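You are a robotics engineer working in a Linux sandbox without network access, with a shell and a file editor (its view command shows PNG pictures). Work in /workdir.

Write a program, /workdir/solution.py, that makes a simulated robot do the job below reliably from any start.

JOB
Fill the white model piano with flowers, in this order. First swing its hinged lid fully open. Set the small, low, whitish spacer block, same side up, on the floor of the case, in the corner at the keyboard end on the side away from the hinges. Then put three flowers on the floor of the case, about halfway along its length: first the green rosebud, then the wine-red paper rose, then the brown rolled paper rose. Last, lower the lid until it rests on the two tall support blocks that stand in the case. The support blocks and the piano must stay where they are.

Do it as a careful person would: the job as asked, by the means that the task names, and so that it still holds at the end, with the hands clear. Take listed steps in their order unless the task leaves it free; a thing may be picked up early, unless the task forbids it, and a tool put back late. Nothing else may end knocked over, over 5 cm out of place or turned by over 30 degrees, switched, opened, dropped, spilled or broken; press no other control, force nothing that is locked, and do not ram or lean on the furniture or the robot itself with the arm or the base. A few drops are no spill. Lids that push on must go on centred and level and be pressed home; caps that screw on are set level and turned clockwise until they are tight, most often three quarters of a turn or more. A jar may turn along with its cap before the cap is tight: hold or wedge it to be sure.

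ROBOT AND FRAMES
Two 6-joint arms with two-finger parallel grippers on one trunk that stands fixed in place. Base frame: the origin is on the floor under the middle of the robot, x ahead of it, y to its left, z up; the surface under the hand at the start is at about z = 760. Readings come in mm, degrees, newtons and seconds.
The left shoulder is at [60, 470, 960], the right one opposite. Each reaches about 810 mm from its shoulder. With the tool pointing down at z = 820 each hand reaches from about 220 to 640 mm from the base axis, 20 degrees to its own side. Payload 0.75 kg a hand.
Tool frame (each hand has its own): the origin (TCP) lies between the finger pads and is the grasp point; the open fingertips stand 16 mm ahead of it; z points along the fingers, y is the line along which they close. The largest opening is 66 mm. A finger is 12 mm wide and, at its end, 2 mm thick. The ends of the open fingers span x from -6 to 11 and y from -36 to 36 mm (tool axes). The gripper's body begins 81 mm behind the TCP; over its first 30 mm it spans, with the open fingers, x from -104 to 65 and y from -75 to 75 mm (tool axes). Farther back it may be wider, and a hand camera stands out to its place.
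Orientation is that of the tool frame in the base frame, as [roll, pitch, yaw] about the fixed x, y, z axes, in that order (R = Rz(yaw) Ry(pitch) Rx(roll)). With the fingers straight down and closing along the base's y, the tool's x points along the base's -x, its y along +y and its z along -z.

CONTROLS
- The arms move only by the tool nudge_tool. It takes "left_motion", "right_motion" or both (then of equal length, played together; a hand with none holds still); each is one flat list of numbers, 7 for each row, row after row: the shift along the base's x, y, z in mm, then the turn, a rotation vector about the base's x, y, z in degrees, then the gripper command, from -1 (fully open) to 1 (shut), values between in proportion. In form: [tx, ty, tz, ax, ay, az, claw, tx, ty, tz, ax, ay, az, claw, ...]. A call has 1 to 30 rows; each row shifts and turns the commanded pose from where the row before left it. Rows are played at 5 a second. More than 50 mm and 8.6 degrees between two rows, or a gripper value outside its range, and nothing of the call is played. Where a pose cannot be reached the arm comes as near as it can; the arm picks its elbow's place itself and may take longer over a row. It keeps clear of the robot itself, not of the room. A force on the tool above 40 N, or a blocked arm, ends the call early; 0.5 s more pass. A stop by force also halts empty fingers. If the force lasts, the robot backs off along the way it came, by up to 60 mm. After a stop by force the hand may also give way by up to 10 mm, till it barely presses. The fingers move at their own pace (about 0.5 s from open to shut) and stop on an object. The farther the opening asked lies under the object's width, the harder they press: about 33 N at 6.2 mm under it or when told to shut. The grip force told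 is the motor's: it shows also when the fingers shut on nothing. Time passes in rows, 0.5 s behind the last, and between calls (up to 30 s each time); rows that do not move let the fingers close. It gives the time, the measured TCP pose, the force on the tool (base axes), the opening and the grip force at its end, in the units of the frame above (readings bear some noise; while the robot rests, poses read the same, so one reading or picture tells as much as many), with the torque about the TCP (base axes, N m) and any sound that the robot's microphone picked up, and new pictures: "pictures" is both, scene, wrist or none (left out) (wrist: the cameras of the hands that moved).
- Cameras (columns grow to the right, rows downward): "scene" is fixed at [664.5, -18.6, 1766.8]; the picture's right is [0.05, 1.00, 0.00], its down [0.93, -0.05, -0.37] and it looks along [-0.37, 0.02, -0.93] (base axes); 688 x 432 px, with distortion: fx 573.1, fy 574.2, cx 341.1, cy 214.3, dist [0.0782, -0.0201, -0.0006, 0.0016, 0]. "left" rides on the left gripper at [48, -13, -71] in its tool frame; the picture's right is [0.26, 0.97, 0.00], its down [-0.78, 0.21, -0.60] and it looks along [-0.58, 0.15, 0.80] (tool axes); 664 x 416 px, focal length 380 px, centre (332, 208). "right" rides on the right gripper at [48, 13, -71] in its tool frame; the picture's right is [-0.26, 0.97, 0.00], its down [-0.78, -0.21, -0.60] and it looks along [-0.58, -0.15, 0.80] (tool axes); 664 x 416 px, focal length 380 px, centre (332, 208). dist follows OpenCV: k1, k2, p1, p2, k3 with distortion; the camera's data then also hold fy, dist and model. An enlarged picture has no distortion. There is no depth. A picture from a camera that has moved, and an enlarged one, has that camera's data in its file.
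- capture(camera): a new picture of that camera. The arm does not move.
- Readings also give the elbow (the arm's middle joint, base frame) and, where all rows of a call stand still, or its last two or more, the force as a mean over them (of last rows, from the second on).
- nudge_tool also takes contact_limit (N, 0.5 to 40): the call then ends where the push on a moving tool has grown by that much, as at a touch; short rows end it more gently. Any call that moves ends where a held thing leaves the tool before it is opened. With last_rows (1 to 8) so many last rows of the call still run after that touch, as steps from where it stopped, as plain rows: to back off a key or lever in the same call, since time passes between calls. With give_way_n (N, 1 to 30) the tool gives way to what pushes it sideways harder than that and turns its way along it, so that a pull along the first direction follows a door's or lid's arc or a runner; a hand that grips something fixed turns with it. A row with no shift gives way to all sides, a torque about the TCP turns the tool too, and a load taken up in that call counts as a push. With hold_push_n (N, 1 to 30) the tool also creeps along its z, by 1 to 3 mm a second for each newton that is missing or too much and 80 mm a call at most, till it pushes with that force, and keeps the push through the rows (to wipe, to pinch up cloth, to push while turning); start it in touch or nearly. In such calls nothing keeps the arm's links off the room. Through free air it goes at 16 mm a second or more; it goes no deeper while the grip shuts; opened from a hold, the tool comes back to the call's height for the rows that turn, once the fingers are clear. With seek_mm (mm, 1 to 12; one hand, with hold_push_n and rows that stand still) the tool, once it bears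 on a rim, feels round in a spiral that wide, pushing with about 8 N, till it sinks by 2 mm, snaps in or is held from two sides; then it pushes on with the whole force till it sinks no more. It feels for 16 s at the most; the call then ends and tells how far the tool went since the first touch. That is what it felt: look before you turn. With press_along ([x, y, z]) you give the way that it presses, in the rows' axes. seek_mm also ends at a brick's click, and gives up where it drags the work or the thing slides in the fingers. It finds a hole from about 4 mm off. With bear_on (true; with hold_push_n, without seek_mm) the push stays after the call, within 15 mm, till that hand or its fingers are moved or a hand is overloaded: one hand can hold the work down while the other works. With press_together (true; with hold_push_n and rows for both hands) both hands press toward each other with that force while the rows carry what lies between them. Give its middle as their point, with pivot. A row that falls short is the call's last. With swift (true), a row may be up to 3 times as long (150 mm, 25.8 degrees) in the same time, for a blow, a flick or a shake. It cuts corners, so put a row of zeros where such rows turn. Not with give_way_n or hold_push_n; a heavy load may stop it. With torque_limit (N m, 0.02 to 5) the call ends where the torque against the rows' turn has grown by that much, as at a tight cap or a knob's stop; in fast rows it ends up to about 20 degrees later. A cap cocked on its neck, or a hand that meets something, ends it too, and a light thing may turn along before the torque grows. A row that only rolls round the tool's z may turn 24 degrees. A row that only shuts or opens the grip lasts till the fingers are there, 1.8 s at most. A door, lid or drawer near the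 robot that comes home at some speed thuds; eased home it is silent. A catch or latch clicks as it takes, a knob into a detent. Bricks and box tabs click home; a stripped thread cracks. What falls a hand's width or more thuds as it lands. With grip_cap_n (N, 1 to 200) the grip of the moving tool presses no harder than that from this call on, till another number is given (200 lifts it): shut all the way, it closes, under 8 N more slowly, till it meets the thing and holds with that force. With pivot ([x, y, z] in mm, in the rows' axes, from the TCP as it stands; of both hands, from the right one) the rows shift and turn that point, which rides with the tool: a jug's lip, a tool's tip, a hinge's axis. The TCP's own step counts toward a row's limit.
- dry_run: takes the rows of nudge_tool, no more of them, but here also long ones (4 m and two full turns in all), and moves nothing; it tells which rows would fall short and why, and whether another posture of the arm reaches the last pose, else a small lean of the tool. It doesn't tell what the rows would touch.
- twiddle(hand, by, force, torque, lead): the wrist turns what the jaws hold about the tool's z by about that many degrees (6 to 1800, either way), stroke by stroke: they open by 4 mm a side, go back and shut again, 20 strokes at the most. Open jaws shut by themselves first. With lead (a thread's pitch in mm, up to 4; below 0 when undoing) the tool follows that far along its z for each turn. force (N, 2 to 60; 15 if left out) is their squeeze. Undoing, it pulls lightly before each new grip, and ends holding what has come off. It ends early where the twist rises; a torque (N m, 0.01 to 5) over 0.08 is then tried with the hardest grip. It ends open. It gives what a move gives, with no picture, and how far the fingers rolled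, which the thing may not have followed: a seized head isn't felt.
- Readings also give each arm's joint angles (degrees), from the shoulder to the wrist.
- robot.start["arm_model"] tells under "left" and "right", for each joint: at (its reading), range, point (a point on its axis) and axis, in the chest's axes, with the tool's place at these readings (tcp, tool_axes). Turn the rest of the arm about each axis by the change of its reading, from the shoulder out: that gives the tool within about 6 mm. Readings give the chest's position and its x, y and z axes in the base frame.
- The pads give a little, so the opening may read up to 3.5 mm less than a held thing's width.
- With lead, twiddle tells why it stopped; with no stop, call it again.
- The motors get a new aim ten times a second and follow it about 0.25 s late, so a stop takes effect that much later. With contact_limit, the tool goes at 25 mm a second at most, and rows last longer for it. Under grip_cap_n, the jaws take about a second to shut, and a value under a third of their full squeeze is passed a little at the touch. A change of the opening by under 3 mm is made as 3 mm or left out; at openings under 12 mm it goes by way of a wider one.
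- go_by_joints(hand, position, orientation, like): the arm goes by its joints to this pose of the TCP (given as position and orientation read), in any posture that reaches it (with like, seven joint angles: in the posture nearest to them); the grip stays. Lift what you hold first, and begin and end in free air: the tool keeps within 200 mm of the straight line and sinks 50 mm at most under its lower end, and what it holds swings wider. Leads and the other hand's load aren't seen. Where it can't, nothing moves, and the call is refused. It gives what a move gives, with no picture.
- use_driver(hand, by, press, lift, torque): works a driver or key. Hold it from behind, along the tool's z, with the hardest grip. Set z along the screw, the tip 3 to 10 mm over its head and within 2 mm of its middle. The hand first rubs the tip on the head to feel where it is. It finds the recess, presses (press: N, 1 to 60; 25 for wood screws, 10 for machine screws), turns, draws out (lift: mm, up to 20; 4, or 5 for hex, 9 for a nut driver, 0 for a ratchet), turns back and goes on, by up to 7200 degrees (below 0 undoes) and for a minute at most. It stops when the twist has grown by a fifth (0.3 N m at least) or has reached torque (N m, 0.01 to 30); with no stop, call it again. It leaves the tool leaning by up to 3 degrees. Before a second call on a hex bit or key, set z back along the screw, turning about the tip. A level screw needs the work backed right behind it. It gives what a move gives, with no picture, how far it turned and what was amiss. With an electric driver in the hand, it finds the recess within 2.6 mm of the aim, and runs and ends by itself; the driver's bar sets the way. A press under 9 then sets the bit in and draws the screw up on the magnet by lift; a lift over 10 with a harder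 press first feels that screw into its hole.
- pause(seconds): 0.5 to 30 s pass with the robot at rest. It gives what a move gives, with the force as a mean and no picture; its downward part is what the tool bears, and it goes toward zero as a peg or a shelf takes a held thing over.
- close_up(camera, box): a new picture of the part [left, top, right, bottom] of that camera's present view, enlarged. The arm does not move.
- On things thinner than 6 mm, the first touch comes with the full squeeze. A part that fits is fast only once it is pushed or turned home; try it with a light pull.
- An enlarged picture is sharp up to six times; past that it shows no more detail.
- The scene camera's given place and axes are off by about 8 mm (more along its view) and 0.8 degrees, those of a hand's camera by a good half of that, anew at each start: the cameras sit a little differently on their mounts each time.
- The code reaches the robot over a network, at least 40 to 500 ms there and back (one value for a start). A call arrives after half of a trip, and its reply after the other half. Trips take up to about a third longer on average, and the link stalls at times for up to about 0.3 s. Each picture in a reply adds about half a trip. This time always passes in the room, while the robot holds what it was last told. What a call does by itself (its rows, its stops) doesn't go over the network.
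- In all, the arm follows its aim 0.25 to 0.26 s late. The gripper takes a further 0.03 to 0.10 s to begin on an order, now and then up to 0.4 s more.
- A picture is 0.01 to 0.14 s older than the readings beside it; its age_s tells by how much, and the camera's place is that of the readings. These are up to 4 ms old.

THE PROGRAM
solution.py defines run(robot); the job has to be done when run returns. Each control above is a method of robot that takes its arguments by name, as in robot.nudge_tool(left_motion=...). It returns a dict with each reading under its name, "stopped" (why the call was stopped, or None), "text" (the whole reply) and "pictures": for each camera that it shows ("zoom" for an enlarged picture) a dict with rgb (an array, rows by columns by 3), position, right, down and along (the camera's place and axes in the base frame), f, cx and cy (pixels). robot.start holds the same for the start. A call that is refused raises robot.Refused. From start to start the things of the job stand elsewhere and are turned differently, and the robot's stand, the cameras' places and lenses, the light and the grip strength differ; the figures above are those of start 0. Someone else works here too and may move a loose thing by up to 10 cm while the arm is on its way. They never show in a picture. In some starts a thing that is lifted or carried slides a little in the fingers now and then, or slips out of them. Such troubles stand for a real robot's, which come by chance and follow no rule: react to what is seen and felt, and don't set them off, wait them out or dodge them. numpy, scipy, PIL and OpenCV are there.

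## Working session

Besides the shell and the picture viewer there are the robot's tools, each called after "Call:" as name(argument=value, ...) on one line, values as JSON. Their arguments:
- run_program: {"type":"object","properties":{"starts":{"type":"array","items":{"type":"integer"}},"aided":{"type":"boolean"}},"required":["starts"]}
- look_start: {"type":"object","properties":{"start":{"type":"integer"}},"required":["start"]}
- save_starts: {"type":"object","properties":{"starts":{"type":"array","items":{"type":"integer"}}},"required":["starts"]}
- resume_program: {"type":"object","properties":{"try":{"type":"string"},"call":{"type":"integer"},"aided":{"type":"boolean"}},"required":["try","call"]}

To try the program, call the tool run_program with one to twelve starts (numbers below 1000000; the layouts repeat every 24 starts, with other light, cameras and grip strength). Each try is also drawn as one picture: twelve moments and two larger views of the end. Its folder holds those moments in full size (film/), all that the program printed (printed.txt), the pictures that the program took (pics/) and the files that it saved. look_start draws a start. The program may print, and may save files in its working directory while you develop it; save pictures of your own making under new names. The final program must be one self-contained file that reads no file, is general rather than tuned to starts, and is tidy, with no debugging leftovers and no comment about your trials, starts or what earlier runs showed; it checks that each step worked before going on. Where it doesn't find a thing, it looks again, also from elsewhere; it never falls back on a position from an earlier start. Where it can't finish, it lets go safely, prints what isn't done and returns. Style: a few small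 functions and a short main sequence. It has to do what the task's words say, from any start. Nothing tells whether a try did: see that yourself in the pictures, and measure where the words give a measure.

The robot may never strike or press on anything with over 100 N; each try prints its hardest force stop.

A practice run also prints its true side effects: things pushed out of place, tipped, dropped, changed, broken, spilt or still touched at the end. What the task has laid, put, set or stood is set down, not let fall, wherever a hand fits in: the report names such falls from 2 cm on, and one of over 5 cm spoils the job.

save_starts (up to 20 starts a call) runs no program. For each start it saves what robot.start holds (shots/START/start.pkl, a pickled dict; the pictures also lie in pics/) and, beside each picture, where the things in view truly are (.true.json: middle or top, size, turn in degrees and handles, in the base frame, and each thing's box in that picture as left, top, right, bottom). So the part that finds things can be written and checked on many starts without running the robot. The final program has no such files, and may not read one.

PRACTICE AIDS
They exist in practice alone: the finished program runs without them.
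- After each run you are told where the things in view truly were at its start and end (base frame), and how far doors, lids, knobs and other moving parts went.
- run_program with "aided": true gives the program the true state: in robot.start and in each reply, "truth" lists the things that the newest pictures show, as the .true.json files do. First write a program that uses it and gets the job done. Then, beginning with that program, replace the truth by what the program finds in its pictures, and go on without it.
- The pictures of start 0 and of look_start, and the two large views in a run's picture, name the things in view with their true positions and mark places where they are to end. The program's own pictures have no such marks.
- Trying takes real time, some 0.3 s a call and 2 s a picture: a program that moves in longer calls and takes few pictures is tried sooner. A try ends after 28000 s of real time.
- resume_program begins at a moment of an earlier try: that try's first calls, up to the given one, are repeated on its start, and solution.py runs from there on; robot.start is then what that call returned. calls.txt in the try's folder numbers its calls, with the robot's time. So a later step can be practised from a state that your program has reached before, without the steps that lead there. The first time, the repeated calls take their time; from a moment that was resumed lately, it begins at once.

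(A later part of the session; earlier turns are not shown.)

```bash
cd /workdir && ls -la . src dev runs && cat src/10_base.py
```

```text
.:
total 72
drwxr-xr-x  9 agent agent  4096 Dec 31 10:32 .
drwxr-xr-x 22 root  root   4096 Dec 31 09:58 ..
drwxr-xr-x  3 agent agent  4096 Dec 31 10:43 dev
drwxr-xr-x  2 agent agent  4096 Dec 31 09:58 pics
drwxr-xr-x 11 agent agent  4096 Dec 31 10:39 runs
drwxr-xr-x 26 agent agent  4096 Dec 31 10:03 shots
-rw-r--r--  1 agent agent 28743 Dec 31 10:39 solution.py
drwxr-xr-x  2 agent agent  4096 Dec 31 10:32 src
drwxr-xr-x  3 agent agent  4096 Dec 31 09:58 start0
drwxr-xr-x  2 agent agent  4096 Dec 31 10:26 view

dev:
total 108
drwxr-xr-x 3 agent agent  4096 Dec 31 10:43 .
drwxr-xr-x 9 agent agent  4096 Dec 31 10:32 ..
drwxr-xr-x 2 agent agent  4096 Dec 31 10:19 __pycache__
-rw-r--r-- 1 agent agent   427 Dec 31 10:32 build.py
-rw-r--r-- 1 agent agent   760 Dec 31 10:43 dv.py
-rw-r--r-- 1 agent agent  1657 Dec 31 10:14 kin.py
-rw-r--r-- 1 agent agent  5292 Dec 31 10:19 lib.py
-rw-r--r-- 1 agent agent  1848 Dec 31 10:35 logger.py
-rw-r--r-- 1 agent agent   700 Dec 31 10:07 mont.py
-rw-r--r-- 1 agent agent 24915 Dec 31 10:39 sol.py
-rw-r--r-- 1 agent agent  2401 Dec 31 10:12 t1.py
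-rw-r--r-- 1 agent agent   919 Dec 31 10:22 t2.py
-rw-r--r-- 1 agent agent  2058 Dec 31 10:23 t3.py
-rw-r--r-- 1 agent agent   958 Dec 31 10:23 t4.py
-rw-r--r-- 1 agent agent   974 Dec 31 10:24 t5.py
-rw-r--r-- 1 agent agent   574 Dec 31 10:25 t6.py
-rw-r--r-- 1 agent agent  1311 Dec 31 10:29 t7.py
-rw-r--r-- 1 agent agent   447 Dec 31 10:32 t8.py
-rw-r--r-- 1 agent agent  1952 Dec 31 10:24 truev.py
-rw-r--r-- 1 agent agent  1964 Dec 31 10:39 x1.py

runs:
total 44
drwxr-xr-x 11 agent agent 4096 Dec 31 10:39 .
drwxr-xr-x  9 agent agent 4096 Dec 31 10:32 ..
drwxr-xr-x  4 agent agent 4096 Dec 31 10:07 003_start0
drwxr-xr-x  4 agent agent 4096 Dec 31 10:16 004_start0
drwxr-xr-x  4 agent agent 4096 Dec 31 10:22 005_start0
drwxr-xr-x  4 agent agent 4096 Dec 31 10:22 005_start3
drwxr-xr-x  4 agent agent 4096 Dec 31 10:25 006_start21
drwxr-xr-x  4 agent agent 4096 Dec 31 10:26 007_start21
drwxr-xr-x  4 agent agent 4096 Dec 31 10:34 008_start3
drwxr-xr-x  4 agent agent 4096 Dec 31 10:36 009_start3
drwxr-xr-x  4 agent agent 4096 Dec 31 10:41 010_start3

src:
total 36
drwxr-xr-x 2 agent agent  4096 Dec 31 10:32 .
drwxr-xr-x 9 agent agent  4096 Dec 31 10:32 ..
-rw-r--r-- 1 agent agent 14776 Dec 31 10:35 10_base.py
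-rw-r--r-- 1 agent agent 10139 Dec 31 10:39 30_arm.py
"""Fill the model piano with flowers.

All places are in the piano's frame, in mm: the origin lies on the table under
the piano's middle, x points away from the hinges, y from the keyboard to the
tail and z up. The scene camera finds that frame from the lid's outline and maps
the table's grain. Each hand finds its true pose from that grain and learns from
it how its readings err. A hand's pose is that of the point between its fingertips.
"""
from collections import namedtuple

import cv2
import numpy as np
from scipy.optimize import least_squares
from scipy.spatial.transform import Rotation

# The piano's shape. The lid's outline is given as (distance from the hinge, y).
HINGE = np.array([-78.3, 0.0, 97.0])
FLOOR, RIM = 75.0, 97.0
LID_SHUT, LID_OPEN, LID_WIDTH = 12.0, 96.0, 152.6
LID = np.array([
    (0, -88.3), (152.6, -88.3), (152.6, -48), (151.5, -42), (148, -35.5), (142, -30),
    (133, -24), (124, -17), (118, -10), (115, -4), (114, 3), (114, 60), (113, 72),
    (110, 84), (105, 95), (98, 104), (90, 111), (80, 115), (68, 117.5), (53, 118.3),
    (40, 117), (28, 113.5), (17, 107), (8, 98), (2.5, 88), (0.3, 78)])
SUPPORTS = [(2.3, -58.7, 93.0), (2.3, 62.2, 93.0)]
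SUPPORT_HALF = (14.0, 11.7, 18.0)

# The robot's build.
TABLE_IN_BASE = 760.0
UPPER_ARM, FOREARM, KINK = 305.85, 300.0, np.radians(11.23)
TIP_FROM_TCP = np.array([3.3, 0.0, 16.0])
TIP_FROM_WRIST = TIP_FROM_TCP + [0, 0, 199.7]
WIDEST = 66.0
JOINT_LOW = np.radians([-60, -40, 36, -110, 14, -168])
JOINT_HIGH = np.radians([110, 66, 150, 110, 120, 168])
JOINT_SLACK = np.radians([0.15, 1.15, 0.45, 0.1, 0.15, 0.1])

# The map of the table.
CELL, MAP_CORNER, MAP_SIZE = 0.6, np.array([-450.0, -200.0]), (1280, 900)
UP = np.array([0.0, 0.0, 1.0])


class Trouble(Exception):
    """A step did not work."""


# ---------------------------------------------------------------- geometry

def turn(vector):
    return cv2.Rodrigues(np.asarray(vector, float))[0]


def turn_vector(matrix):
    return Rotation.from_matrix(matrix).as_rotvec()


def about_y(angle):
    return turn([0, angle, 0])


def about_z(angle):
    return turn([0, 0, angle])


def hand_axes(yaw, lean=0.0, bank=0.0):
    """Fingers down, the camera on the side of yaw; lean tips the fingers away
    from the camera's side and bank tips them along their closing line (degrees)."""
    upright = Rotation.from_euler("ZYX", [yaw, lean, bank], degrees=True)
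    return upright.as_matrix() @ np.diag([1.0, -1.0, -1.0])


def lid_axes(angle):
    """Columns: outward along the lid, along the hinge, out of the lid's top."""
    return about_y(-np.radians(angle))


def along_outline(polygon, step):
    """Points along an anticlockwise polygon, and their outward normals."""
    points, normals = [], []
    for a, b in zip(polygon, np.roll(polygon, -1, 0)):
        length = np.linalg.norm(b - a)
        count = max(1, round(length / step))
        points += [a + (b - a) * (i + 0.5) / count for i in range(count)]
        normals += [np.array([b[1] - a[1], a[0] - b[0]]) / length] * count
    return np.array(points), np.array(normals)


def at_height(points, z):
    points = np.asarray(points, float)[..., :2]
    return np.concatenate([points, np.full_like(points[..., :1], z)], -1)


def lid_edge(angle, step):
    points, normals = along_outline(LID, step)
    axes = lid_axes(angle)
    return HINGE + at_height(points, 3) @ axes.T, at_height(normals, 0) @ axes.T


# ---------------------------------------------------------------- pictures

class View:
    """A picture with its camera's place and axes (rows: right, down, along)."""

    def __init__(self, picture, place=None, axes=None):
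        self.lens = np.array([[picture["f"], 0, picture["cx"] - 0.5],
                              [0, picture.get("fy", picture["f"]), picture["cy"] - 0.5],
                              [0, 0, 1]])
        self.rgb = np.ascontiguousarray(picture["rgb"], np.uint8)
        if picture.get("dist") is not None:
            self.rgb = cv2.undistort(self.rgb, self.lens, np.array(picture["dist"], float))
        self.size = np.array(self.rgb.shape[1::-1])
        told = np.array([picture["right"], picture["down"], picture["along"]])
        self.place = np.array(picture["position"] if place is None else place, float)
        self.axes = Rotation.from_matrix(told).as_matrix() if axes is None else axes

    def project(self, points):
        q = (np.asarray(points, float) - self.place) @ (self.lens @ self.axes).T
        return q[..., :2] / np.maximum(q[..., 2:], 1e-3)

    def shows(self, points):
        pixels = self.project(points)
        return ((pixels > 1) & (pixels < self.size - 2)).all(-1)

    def locate(self, pixels, z):
        """Where the rays through these pixels reach the height z."""
        rays = at_height(pixels, 1) @ np.linalg.inv(self.lens).T @ self.axes
        return self.place + rays * (z - self.place[2]) / rays[..., 2:]

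    def colours(self, points):
        """The picture's colours at a two-dimensional array of points."""
        pixels = np.clip(self.project(points), -9, 9999).astype(np.float32)
        return cv2.remap(self.rgb, pixels, None, cv2.INTER_CUBIC, borderMode=cv2.BORDER_REPLICATE)

    def from_above(self, corner, size, z, cell=CELL):
        """The picture laid onto the level z (columns x, rows y), and where it is valid."""
        grid = at_height(corner + cell * np.indices(size).T, z)
        return self.colours(grid), self.shows(grid)


def blur(image, sigma):
    return cv2.GaussianBlur(image, (0, 0), sigma)


def lightness(rgb):
    return np.log(cv2.cvtColor(rgb, cv2.COLOR_RGB2GRAY).astype(np.float32) + 8)


def grain(rgb):
    """The fine pattern of a surface, freed of light and shade."""
    light = lightness(rgb)
    fine = blur(light, 1.2) - blur(light, 4)
    return fine / np.sqrt(blur(fine * fine, 5) + 1e-5)


def edge_offsets(view, points, normals, reach):
    """How far along each normal the picture falls most steeply from light to dark."""
    steps = np.arange(-reach - 1, reach + 1.01, 0.25)
    light = lightness(view.colours(points[:, None] + normals[:, None] * steps[:, None]))
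    fall = -np.gradient(cv2.GaussianBlur(light, (13, 1), 2), axis=1)[:, 4:-4]
    return steps[4:-4][fall.argmax(1)]


# ---------------------------------------------------------------- piano and table

def search_piano(view):
    """The piano's rough place and turn in the base frame, from the lid's outline."""
    corner, size, cell = np.array([100.0, -600.0]), (400, 480), 2.5
    level = TABLE_IN_BASE + RIM + 16
    rgb, valid = view.from_above(corner, size, level, cell)
    slope = np.dstack(np.gradient(blur(lightness(rgb), 1.5))[::-1])
    slope *= valid[..., None] / (np.linalg.norm(slope, axis=2, keepdims=True) + 0.03)
    points, normals = lid_edge(LID_SHUT, 4)
    slant = view.axes[2, :2] / view.axes[2, 2]
    best = (-np.inf,)
    for yaw in np.radians(np.arange(0, 360, 3)):
        p, n = points @ about_z(yaw).T, normals @ about_z(yaw).T
        spots = p[:, :2] - (p[:, 2:] + TABLE_IN_BASE - level) * slant
        columns, rows = (np.round(spots / cell).astype(int) + 64).T
        pattern = np.zeros((129, 129, 2), np.float32)
        pattern[rows, columns] = -n[:, :2]
        _, score, _, spot = cv2.minMaxLoc(cv2.matchTemplate(slope, pattern, cv2.TM_CCORR))
        if score > best[0]:
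            best = score, at_height(corner + cell * (np.array(spot) + 64), TABLE_IN_BASE), yaw
    return best[1], about_z(best[2])


def align_to_lid(view):
    """Shift and turn the view's camera till the shut lid's outline fits its picture.
    Returns the share of the outline that fits."""
    points, normals = lid_edge(LID_SHUT, 2)
    for reach in (10, 5, 2.5, 1.5):
        shown = view.shows(points + reach * normals)
        p, n = points[shown], normals[shown]
        if len(p) < 100:
            return 0.0
        rays = p + n * edge_offsets(view, p, n, reach)[:, None] - view.place

        def misfit(x):
            place = about_z(x[3]) @ view.place + x[:3]
            hits = place + rays @ about_z(x[3]).T * (p[:, 2:] - place[2]) / rays[:, 2:]
            return ((hits - p) * n).sum(1)

        fit = least_squares(misfit, np.zeros(4), loss="cauchy", f_scale=reach / 4,
                            x_scale=[1, 1, 10, 0.01])
        view.place = about_z(fit.x[3]) @ view.place + fit.x[:3]
        view.axes = view.axes @ about_z(fit.x[3]).T
    return float((np.abs(fit.fun) < 0.6).mean())


def camera_from(points, pixels, view):
    """The camera place and axes, near the view's, that show the points at these pixels."""
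    _, spin, shift = cv2.solvePnP(points, pixels, view.lens, None,
                                  turn_vector(view.axes).reshape(3, 1),
                                  (-view.axes @ view.place).reshape(3, 1), True)
    return (-turn(spin).T @ shift).ravel(), turn(spin)


def summit(before, top, after):
    return 0.5 * (before - after) / min(before - 2 * top + after, -1e-6)


class TableMap:
    """The table's grain as the scene camera sees it."""

    def __init__(self, views):
        self.grain = np.zeros(MAP_SIZE[::-1], np.float32)
        for view in views:
            rgb, valid = view.from_above(MAP_CORNER, MAP_SIZE, 0)
            self.grain[valid] = grain(rgb)[valid]

    def matches(self, view, reach, step, least, half=16):
        """Points of the table and the view's pixels that show them."""
        rgb, valid = view.from_above(MAP_CORNER, MAP_SIZE, 0)
        seen, rim, pairs = grain(rgb), half + reach, []
        valid = cv2.erode((valid & (self.grain != 0)).astype(np.uint8), np.ones((2 * half,) * 2))
        below = (view.place[:2] - MAP_CORNER) / CELL
        for y in range(rim, MAP_SIZE[1] - rim, step):
            for x in range(rim, MAP_SIZE[0] - rim, step):
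                if not valid[y, x] or CELL * np.hypot(*(below - (x, y))) > 2 * view.place[2]:
                    continue
                fit = cv2.matchTemplate(self.grain[y - rim:y + rim, x - rim:x + rim],
                                        seen[y - half:y + half, x - half:x + half],
                                        cv2.TM_CCOEFF_NORMED)
                _, top, _, (i, j) = cv2.minMaxLoc(fit)
                if top > least and 0 < min(i, j) and max(i, j) < 2 * reach:
                    pairs.append([(x + i - reach + summit(*fit[j, i - 1:i + 2]),
                                   y + j - reach + summit(*fit[j - 1:j + 2, i])), (x, y)])
        pairs = at_height(MAP_CORNER + CELL * np.reshape(pairs, (-1, 2, 2)), 0)
        return pairs[:, 0], view.project(pairs[:, 1])

    def register(self, view, twists=(0,)):
        """Give the view its true camera pose. Returns the matches, or None if it can't."""
        place, axes = view.place, view.axes
        step = int(np.clip(place[2] / 8, 12, 30))
        for twist in twists:
            view.place, view.axes = place, axes @ about_z(np.radians(twist))
            for reach, least, slack in ((70, 0.4, 1.5), (8, 0.55, 0.6), (3, 0.65, 0.4)):
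                points, pixels = self.matches(view, reach, step, least)
                if len(points) < 12:
                    break
                _, agree = cv2.findHomography(view.locate(pixels, 0)[:, :2], points[:, :2],
                                              cv2.RANSAC, slack)
                if agree is None or agree.sum() < (10 if reach > 3 else 20):
                    break
                points, pixels = points[agree.ravel() > 0], pixels[agree.ravel() > 0]
                view.place, view.axes = camera_from(points, pixels, view)
                if np.linalg.norm(view.place - place) > 80:
                    break
            else:
                return points, pixels
        view.place, view.axes = place, axes
        return None


class Scene:
    """The fixed camera, placed in the piano's frame."""

    def __init__(self, robot):
        self.robot = robot
        for _ in range(3):
            self.whole = View(robot.capture(camera="scene")["pictures"]["scene"])
            told_place, told_axes = self.whole.place, self.whole.axes
            origin, axes = search_piano(self.whole)
            self.whole.place, self.whole.axes = (told_place - origin) @ axes, told_axes @ axes
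            self.lid_view = self.look_at((-10, 10, RIM + 16))
            if self.align() > 0.55:
                break
        else:
            raise Trouble("the piano was not found")
        self.base_axes = self.whole.axes.T @ told_axes
        self.base_place = self.whole.place - self.base_axes @ told_place
        self.base_place[2] = -TABLE_IN_BASE
        self.tiles = list(self.survey())
        self.table = TableMap(self.tiles)

    def align(self):
        share = align_to_lid(self.lid_view)
        self.whole.place, self.whole.axes = self.lid_view.place, self.lid_view.axes
        return share

    def look_at(self, point, cell=CELL):
        """A close-up round the point, with pixels of about this size."""
        whole = self.whole
        depth = (point - whole.place) @ whole.axes[2]
        size = np.round(whole.size / np.clip(depth / whole.lens[0, 0] / cell, 1, 6))
        corner = np.clip(np.round(whole.project(point) - size / 2), 0, whole.size - size)
        reply = self.robot.close_up(camera="scene", box=[int(v) for v in (*corner, *(corner + size))])
        return View(reply["pictures"]["zoom"], whole.place, whole.axes)

    def survey(self):
        """Close-ups of the table all round the piano."""
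        for x in (170, 0, -170, -320):
            for y in (-70, 110):
                yield self.look_at((x, y, 0))

    def level(self, hand_views):
        """Take out the camera's tilt: only a level map agrees with the hands' pictures."""
        place = self.whole.place
        found = [(view, self.table.register(view, (0, -4, 4, -8, 8))) for view in hand_views]

        def misfit(tilt):
            errors = [0.1 * tilt]
            for view, (points, pixels) in (pair for pair in found if pair[1]):
                rays = (points - place) @ turn(np.radians([*tilt, 0])).T
                points = place - rays * place[2] / rays[:, 2:]
                view.place, view.axes = camera_from(points, pixels, view)
                errors.append((view.project(points) - pixels).ravel())
            return np.concatenate(errors)

        level = misfit(np.zeros(2))
        slopes = np.column_stack([misfit(step) - level for step in np.eye(2)])
        tilt = np.linalg.lstsq(slopes, -level, rcond=None)[0]
        righting = turn(np.radians([*tilt, 0]))
        self.lid_view.place, self.lid_view.axes = righting @ place, self.whole.axes @ righting.T
        self.align()
        for tile in self.tiles:
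            tile.place, tile.axes = self.whole.place, self.whole.axes
        self.table = TableMap(self.tiles)
```

```bash
cd /workdir && cat src/30_arm.py && cat dev/x1.py && cat dev/build.py dev/logger.py dev/dv.py dev/mont.py
```

```text
# ---------------------------------------------------------------- arms

def forward(q):
    """The hand's pose, seen from the shoulder, at these joint angles."""
    forearm = about_z(q[0]) @ about_y(q[1] + q[2])
    wrist = UPPER_ARM * about_z(q[0]) @ about_y(q[1] + KINK)[:, 2] + FOREARM * forearm[:, 2]
    axes = forearm @ about_z(q[3]) @ about_y(q[4]) @ about_z(q[5])
    return wrist + axes @ TIP_FROM_WRIST, axes


def inverse(place, axes):
    """The joint angles for a pose seen from the shoulder; a straight arm if it is too far."""
    wrist = place - axes @ TIP_FROM_WRIST
    bend = np.arccos(np.clip((wrist @ wrist - UPPER_ARM ** 2 - FOREARM ** 2)
                             / (2 * UPPER_ARM * FOREARM), -1, 1))
    waist = np.arctan2(wrist[1], wrist[0])
    upper = (np.arctan2(np.hypot(*wrist[:2]), wrist[2])
             - np.arctan2(FOREARM * np.sin(bend), UPPER_ARM + FOREARM * np.cos(bend)))
    rest = (about_z(waist) @ about_y(upper + bend)).T @ axes
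    return np.array([waist, upper - KINK, bend + KINK, np.arctan2(rest[1, 2], rest[0, 2]),
                     np.arccos(np.clip(rest[2, 2], -1, 1)), np.arctan2(rest[2, 1], -rest[2, 0])])


def sag(q):
    """How far the arm's weight pulls its joints past their command."""
    forearm = FOREARM * np.sin(q[1] + q[2])
    reach = UPPER_ARM * np.sin(q[1] + KINK) + forearm
    return np.radians([0, 2.7 * reach, 1.5 * forearm, 0, 0, 0]) / 1000


def fingertip_pixels(views):
    """The inner corners of the open fingertips: the fingers alone are dark in every view."""
    grey = np.max([cv2.cvtColor(view.rgb, cv2.COLOR_RGB2GRAY) for view in views], axis=0)
    grey = cv2.resize(blur(grey, 0.7), None, fx=4, fy=4, interpolation=cv2.INTER_CUBIC)
    dark = (grey < 0.55 * np.median(grey[:len(grey) // 3])).astype(np.uint8)
    outlines = cv2.findContours(dark, cv2.RETR_EXTERNAL, cv2.CHAIN_APPROX_NONE)[0]
    fingers = sorted((o[:, 0] for o in sorted(outlines, key=cv2.contourArea)[-2:]),
                     key=lambda o: o[:, 0].mean())
    corners = [o[np.argmax(o @ (inward, -1))] for o, inward in zip(fingers, (0.8, -0.8))]
    return (np.array(corners) + 0.5) / 4 - 0.5


class Arm:
    """One arm, with a model of how its true pose differs from its readings."""

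    # Spread of: joint offsets, the shoulder's shift and turn, the camera's shift and turn.
    DOUBT = np.r_[[0.05] * 6, [12] * 3, [0.008] * 3, [1.0] * 3, [0.008] * 3]

    def __init__(self, robot, side):
        self.robot, self.side = robot, side
        self.shoulder_in_base = np.add(robot.start["chest position"],
                                       robot.start["arm_model"][side]["point"][1])
        self.shoulder, self.axes, self.scene = self.shoulder_in_base, np.eye(3), None
        self.errors, self.sightings = np.zeros(len(self.DOUBT)), []
        self.read(robot.start)
        self.first_joints = self.aim = self.joints
        self.opening, self.slack, self.way = WIDEST, JOINT_SLACK, np.zeros(6)
        camera, (place, axes) = View(robot.start["pictures"][side]), self.pose()
        self.mount, self.mount_axes = (camera.place - place) @ axes, camera.axes @ axes
        self.rest = inverse(np.array([300, -0.06 * self.shoulder[1], 140]), hand_axes(180))

    def read(self, reply):
        axes = Rotation.from_euler("xyz", reply[self.side + "_orientation"], degrees=True).as_matrix()
        tip = reply[self.side + "_position"] + axes @ TIP_FROM_TCP
        self.joints = inverse(tip - self.shoulder_in_base, axes)
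        self.width = reply[self.side + "_width"]

    def enter(self, scene):
        """From now on, work in the piano's frame."""
        self.shoulder = scene.base_place + scene.base_axes @ self.shoulder
        self.axes, self.scene = scene.base_axes, scene

    def pose(self, joints=None, errors=None):
        e = self.errors if errors is None else errors
        place, axes = forward((self.joints if joints is None else joints) + e[:6])
        base = self.axes @ turn(e[9:12])
        return self.shoulder + e[6:9] + base @ place, base @ axes

    def solve(self, place, axes):
        """The joint readings that give this pose, or None if it is out of reach."""
        e = self.errors
        base = self.axes @ turn(e[9:12])
        joints = inverse((place - self.shoulder - e[6:9]) @ base, base.T @ axes) - e[:6]
        return joints if ((JOINT_LOW < joints) & (joints < JOINT_HIGH)).all() else None

    def camera(self, joints, errors):
        place, axes = self.pose(joints, errors)
        return (place + axes @ (self.mount + errors[12:15]),
                self.mount_axes @ (axes @ turn(errors[15:18])).T)

    def first_view(self):
        return View(self.robot.start["pictures"][self.side],
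                    *self.camera(self.first_joints, self.errors))

    def learn(self, view, joints):
        """Find the view's true pose on the table's map and refit the arm's errors."""
        if not self.scene.table.register(view, (0,) if self.sightings else (0, -4, 4, -8, 8)):
            return False
        self.sightings.append((joints, view.place, view.axes))

        def misfit(errors):
            parts = [errors / self.DOUBT]
            for age, (q, true_place, true_axes) in enumerate(self.sightings[:-25:-1]):
                place, axes = self.camera(q, errors)
                skew = axes.T @ true_axes
                twist = (skew - skew.T)[(2, 0, 1), (1, 2, 0)] / 2
                parts.append(np.r_[place - true_place, 300 * twist] * (2.5 if age == 0 else 1.2))
            return np.concatenate(parts)

        self.errors = least_squares(misfit, self.errors, x_scale=self.DOUBT, loss="soft_l1",
                                    f_scale=3, max_nfev=15).x
        return True

    def look(self):
        """A picture from the hand's camera, with its true pose."""
        reply = self.robot.nudge_tool(**{self.side + "_motion": [0] * 6 + [self.claw()]},
                                      pictures="wrist")
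        self.read(reply)
        view = View(reply["pictures"][self.side], *self.camera(self.joints, self.errors))
        self.learn(view, self.joints)
        return view

    def find_mount(self, views):
        """Measure where the camera sits from where it shows the open fingertips."""
        rays = at_height(fingertip_pixels(views), 1) @ np.linalg.inv(views[0].lens).T @ self.mount_axes
        across = [np.eye(3) - np.outer(ray, ray) / (ray @ ray) for ray in rays]
        corners = [(5, -self.width / 2, 0), (5, self.width / 2, 0)]
        mount, misfit = np.linalg.lstsq(np.vstack(across), np.concatenate(
            [a @ corner for a, corner in zip(across, corners)]), rcond=None)[:2]
        if misfit.sum() > 2 or np.linalg.norm(mount - self.mount) > 25:
            return False
        self.mount = mount
        return True

    def claw(self):
        return float(1 - 2 * np.clip(self.opening, 0, WIDEST) / WIDEST)

    def send(self, rows, **options):
        for first in range(0, len(rows), 30):
            motion = [float(v) for row in rows[first:first + 30] for v in (*row, self.claw())]
            reply = self.robot.nudge_tool(**{self.side + "_motion": motion}, **options)
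            self.read(reply)
            if reply["stopped"]:
                self.aim, self.way = self.joints, np.zeros(6)
                raise Trouble(f"the {self.side} arm was stopped: {reply['stopped']}")

    def grip(self, opening, **options):
        self.opening = opening
        self.send(np.zeros((2, 6)), **options)

    def follow(self, path):
        """Go through these joint readings. The command runs ahead of each moving joint
        by its friction, and comes back at the end so that the arm does not creep on."""
        path = np.array([self.joints, *path])
        ways = np.clip(np.diff(path, axis=0) / 0.002, -1, 1)
        aims = list(path[1:] + self.slack * ways)
        poses = [forward(q - sag(q)) for q in [self.aim, *aims, *aims[-1:] * 3, path[-1]]]
        rows = []
        for (p0, axes0), (p1, axes1) in zip(poses, poses[1:]):
            row = np.r_[p1 - p0 - (axes1 - axes0) @ TIP_FROM_TCP,
                        np.degrees(turn_vector(axes1 @ axes0.T))]
            parts = int(max(np.linalg.norm(row[:3]) / 49, np.linalg.norm(row[3:]) / 8.5)) + 1
            rows += [row / parts] * parts
        self.send(rows)
        self.learn_slack(path[0], path[-1], ways[-1])

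    def learn_slack(self, start, goal, way):
        """A joint that overshoots on turning back has less friction than was thought."""
        slid = (np.abs(way) == 1) & ((self.joints - start) * way > 0.001)
        gain = 0.35 if np.abs(goal - start).max() < 0.15 else 0.15
        excess = gain * (self.joints - goal) * way * (slid & (way * self.way < 0))
        slack = np.clip(self.slack - excess, 0.3 * JOINT_SLACK, 2 * JOINT_SLACK)
        self.aim = np.where(slid, self.joints + (slack - self.slack) * way, goal)
        self.slack, self.way = slack, np.where(slid, way, self.way)

    def swing(self, start, end):
        """A path on which all joints turn evenly."""
        poses = [forward(q) for q in np.linspace(start, end, 9)]
        rows = max(max(np.linalg.norm(b[0] - a[0]) / 35, np.linalg.norm(turn_vector(b[1] @ a[1].T)) / 0.125)
                   for a, b in zip(poses, poses[1:]))
        return list(np.linspace(start, end, int(8 * rows) + 2)[1:])

    def slide(self, *poses, step=10.0):
        """Go in straight lines through these poses."""
        path = []
        for (p0, axes0), (p1, axes1) in zip((self.pose(), *poses), poses):
            spin = turn_vector(axes1 @ axes0.T)
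            for t in np.linspace(0, 1, int(np.linalg.norm(p1 - p0) / step) + 2)[1:]:
                path.append(self.solve(p0 + t * (p1 - p0), turn(t * spin) @ axes0))
        if any(joints is None for joints in path):
            raise Trouble(f"the {self.side} arm cannot reach its goal")
        self.follow(path)

    def settle(self, place, axes, within=1.2):
        """Correct the hand's pose till it is at this one."""
        for _ in range(3):
            if np.linalg.norm(self.pose()[0] - place) > within:
                self.slide((place, axes))


def cage(angle,bias,back=0,w=40):
    axes=hand_axes(-90,0,-np.interp(angle,[12,96],[34,52]))
    out,_,top=lid_axes(angle).T
    rel=np.arctan2(-axes[:,2]@top,-axes[:,2]@out)
    push=w/2*np.cos(rel)-max(0,14.6*np.tan(rel-.113));pull=6-w/2*np.cos(rel)+max(0,14.6*np.tan(-rel-.113))
    return HINGE+out*(138-w/2*abs(np.sin(rel)))+top*((push+pull)/2+bias*(push-pull)/2)+[0,-64,0]-back*axes[:,2],axes
def run(robot):
    R,L=Arm(robot,'right'),Arm(robot,'left')
    for a in(R,L): a.follow(a.swing(a.joints,a.rest))
    scene=Scene(robot);say(scene.whole.place,scene.base_place,scene.align())
    for a in(R,L): a.enter(scene)
    scene.level([R.first_view(),L.first_view()]);say(scene.whole.place)
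    vs=[R.first_view()];R.learn(vs[0],R.first_joints)
    def tr(): say('TRUTH',[(t.get('now'),t['centre']) for t in _LOG[-1][2]['truth'] if 'centre' in t and t['name'] in('piano lid','model piano')])
    for p,ax in(([150,60,200],hand_axes(0)),([140,0,170],hand_axes(-90,0,-15))):
        R.follow(R.swing(R.joints,R.solve(np.array(p,float),ax)));vs.append(R.look())
    say(R.mount,R.find_mount(vs),R.mount)
    R.opening=40
    R.follow(R.swing(R.joints,R.solve(*cage(12,0,45))));R.look();R.settle(*cage(12,0,45))
    R.slide(cage(12,0))
    a0=12
    for a1 in(60,85,89,92,94):
        R.slide(*[cage(a,1) for a in np.linspace(a0,a1,int((a1-a0)/3)+2)[1:]]);R.look();tr();a0=a1
        if a1==60: R.slide(cage(60,-.5));R.look();tr()
    R.slide(cage(95,0),cage(95,0,45));R.look();tr();scene.look_at((-10,10,120))
    for p,ax in(([40,0,200],hand_axes(-90,0,-10)),([20,0,160],hand_axes(-160,-20))):
        R.follow(R.swing(R.joints,R.solve(np.array(p,float),ax)));R.look()
    R.slide((np.array([100,0,260.]),ax),step=30)
    R.follow(R.swing(R.joints,R.rest));scene.look_at((-10,10,100));scene.look_at((0,-40,90),.3);scene.look_at((0,50,90),.3)
    say(np.degrees(R.errors[:6]),R.errors[6:9],np.degrees(R.errors[9:12]),R.errors[12:15],np.degrees(R.errors[15:]))
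import sys,glob
s=''.join(open(f).read() for f in sorted(glob.glob('/workdir/src/*.py')))
if len(sys.argv)>1: s+=open('/workdir/dev/logger.py').read()+''.join(open(f).read() for f in sys.argv[1:])+'\nrun=_wrap(run)\n'
else: s=s.rstrip()+'\n'
open('/workdir/solution.py','w').write(s);compile(s,'solution.py','exec')
open('/workdir/dev/sol.py','w').write(''.join(open(f).read() for f in sorted(glob.glob('/workdir/src/*.py'))))

# ---- dev logger
import pickle as _pickle, traceback as _tb, builtins as _b, time as _time
np.set_printoptions(suppress=True,linewidth=200,precision=1)
_OUT=open('out.txt','w');_LOG=[];_NOTES=[]
def say(*a): _b.print(f'[{len(_LOG)-1}]',*a,file=_OUT,flush=True)
def keep(tag,obj): _NOTES.append((len(_LOG)-1,tag,dict(obj.__dict__) if isinstance(obj,View) else obj))
class _Rec:
    def __init__(s,r): s._r=r;s.start=r.start;s.Refused=r.Refused;_LOG.append(('start',{},r.start))
    def __getattr__(s,n):
        def f(**k):
            r=getattr(s._r,n)(**k);_LOG.append((n,k,r))
            x=[l for l in r['text'].split('\n') if not l.startswith(('left_','right_','chest','time','left joints','right joints')) and 'times; it has' not in l and l.strip()]
            if x and n!='capture': say('TEXT',x)
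            return r
        return f
_learn=Arm.learn
def _l(s,view,j):
    p=s.pose(j)[0];c=view.place.copy();ok=_learn(s,view,j)
    say('  look',s.side,ok,'cam surprise',view.place-c,'tip',s.pose(j)[0],'moved',s.pose(j)[0]-p,'res',s.camera(j,s.errors)[0]-view.place);keep('wrist',view);return ok
Arm.learn=_l
_look_at=Scene.look_at
def _la(s,*a,**k):
    v=_look_at(s,*a,**k);keep('zoom',v);return v
Scene.look_at=_la
_follow=Arm.follow
def _f(s,path,*a,**k):
    try: _follow(s,path,*a,**k)
    finally: say('  move',s.side,len(path),'to',s.pose(path[-1])[0],'err',s.pose()[0]-s.pose(path[-1])[0],'q',np.degrees(s.joints).round(),'F',_LOG[-1][2].get(s.side+'_ft_force'),'w',s.width,'slack',np.degrees(s.slack[:3]).round(2).tolist())
Arm.follow=_f
def _wrap(fn):
    def run(robot):
        t=_time.time()
        try: fn(_Rec(robot))
        except Exception: say(_tb.format_exc());raise
        finally: say('real',round(_time.time()-t),'cpu',round(_time.process_time()));_pickle.dump((_LOG,_NOTES),open('log.pkl','wb'))
    return run
import sys,pickle,json,time,glob
from sol import *
from mont import mont
np.set_printoptions(suppress=True,linewidth=200,precision=1)
def mkview(d):
    v=View.__new__(View);v.__dict__.update(d);return v
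def load(d):
    L,N=pickle.load(open(d+'/log.pkl','rb'))
    return L,[(i,t,mkview(o) if isinstance(o,dict) and 'lens' in o else o) for i,t,o in N]
def grid(im,x0,y0,px,step=20):
    im=im.copy()
    for x in range(int(np.ceil(x0/step))*step,int(x0+im.shape[1]*px),step):
        k=int((x-x0)/px);im[::5,k]=(0,255,255);cv2.putText(im,str(x),(k+1,10),0,.35,(255,255,0))
    for y in range(int(np.ceil(y0/step))*step,int(y0+im.shape[0]*px),step):
        k=int((y-y0)/px);im[k,::5]=(0,255,255);cv2.putText(im,str(y),(1,k-1),0,.35,(255,255,0))
    return im
import sys
from PIL import Image,ImageDraw
def mont(files,out,cols=2,scale=1.0):
    ims=[Image.open(f).convert('RGB') if isinstance(f,str) else Image.fromarray(f) for f in files]
    w=int(max(i.width for i in ims)*scale);h=int(max(i.height for i in ims)*scale)
    M=Image.new('RGB',(w*cols,h*((len(ims)+cols-1)//cols)))
    for i,im in enumerate(ims):
        im=im.resize((int(im.width*scale),int(im.height*scale)),Image.LANCZOS)
        if isinstance(files[i],str): ImageDraw.Draw(im).text((3,3),files[i].split('/')[-1],fill=(255,255,0))
        M.paste(im,(w*(i%cols),h*(i//cols)))
    M.save(out)
if __name__=='__main__':
    mont(sys.argv[4:],sys.argv[1],int(sys.argv[2]),float(sys.argv[3]))
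```

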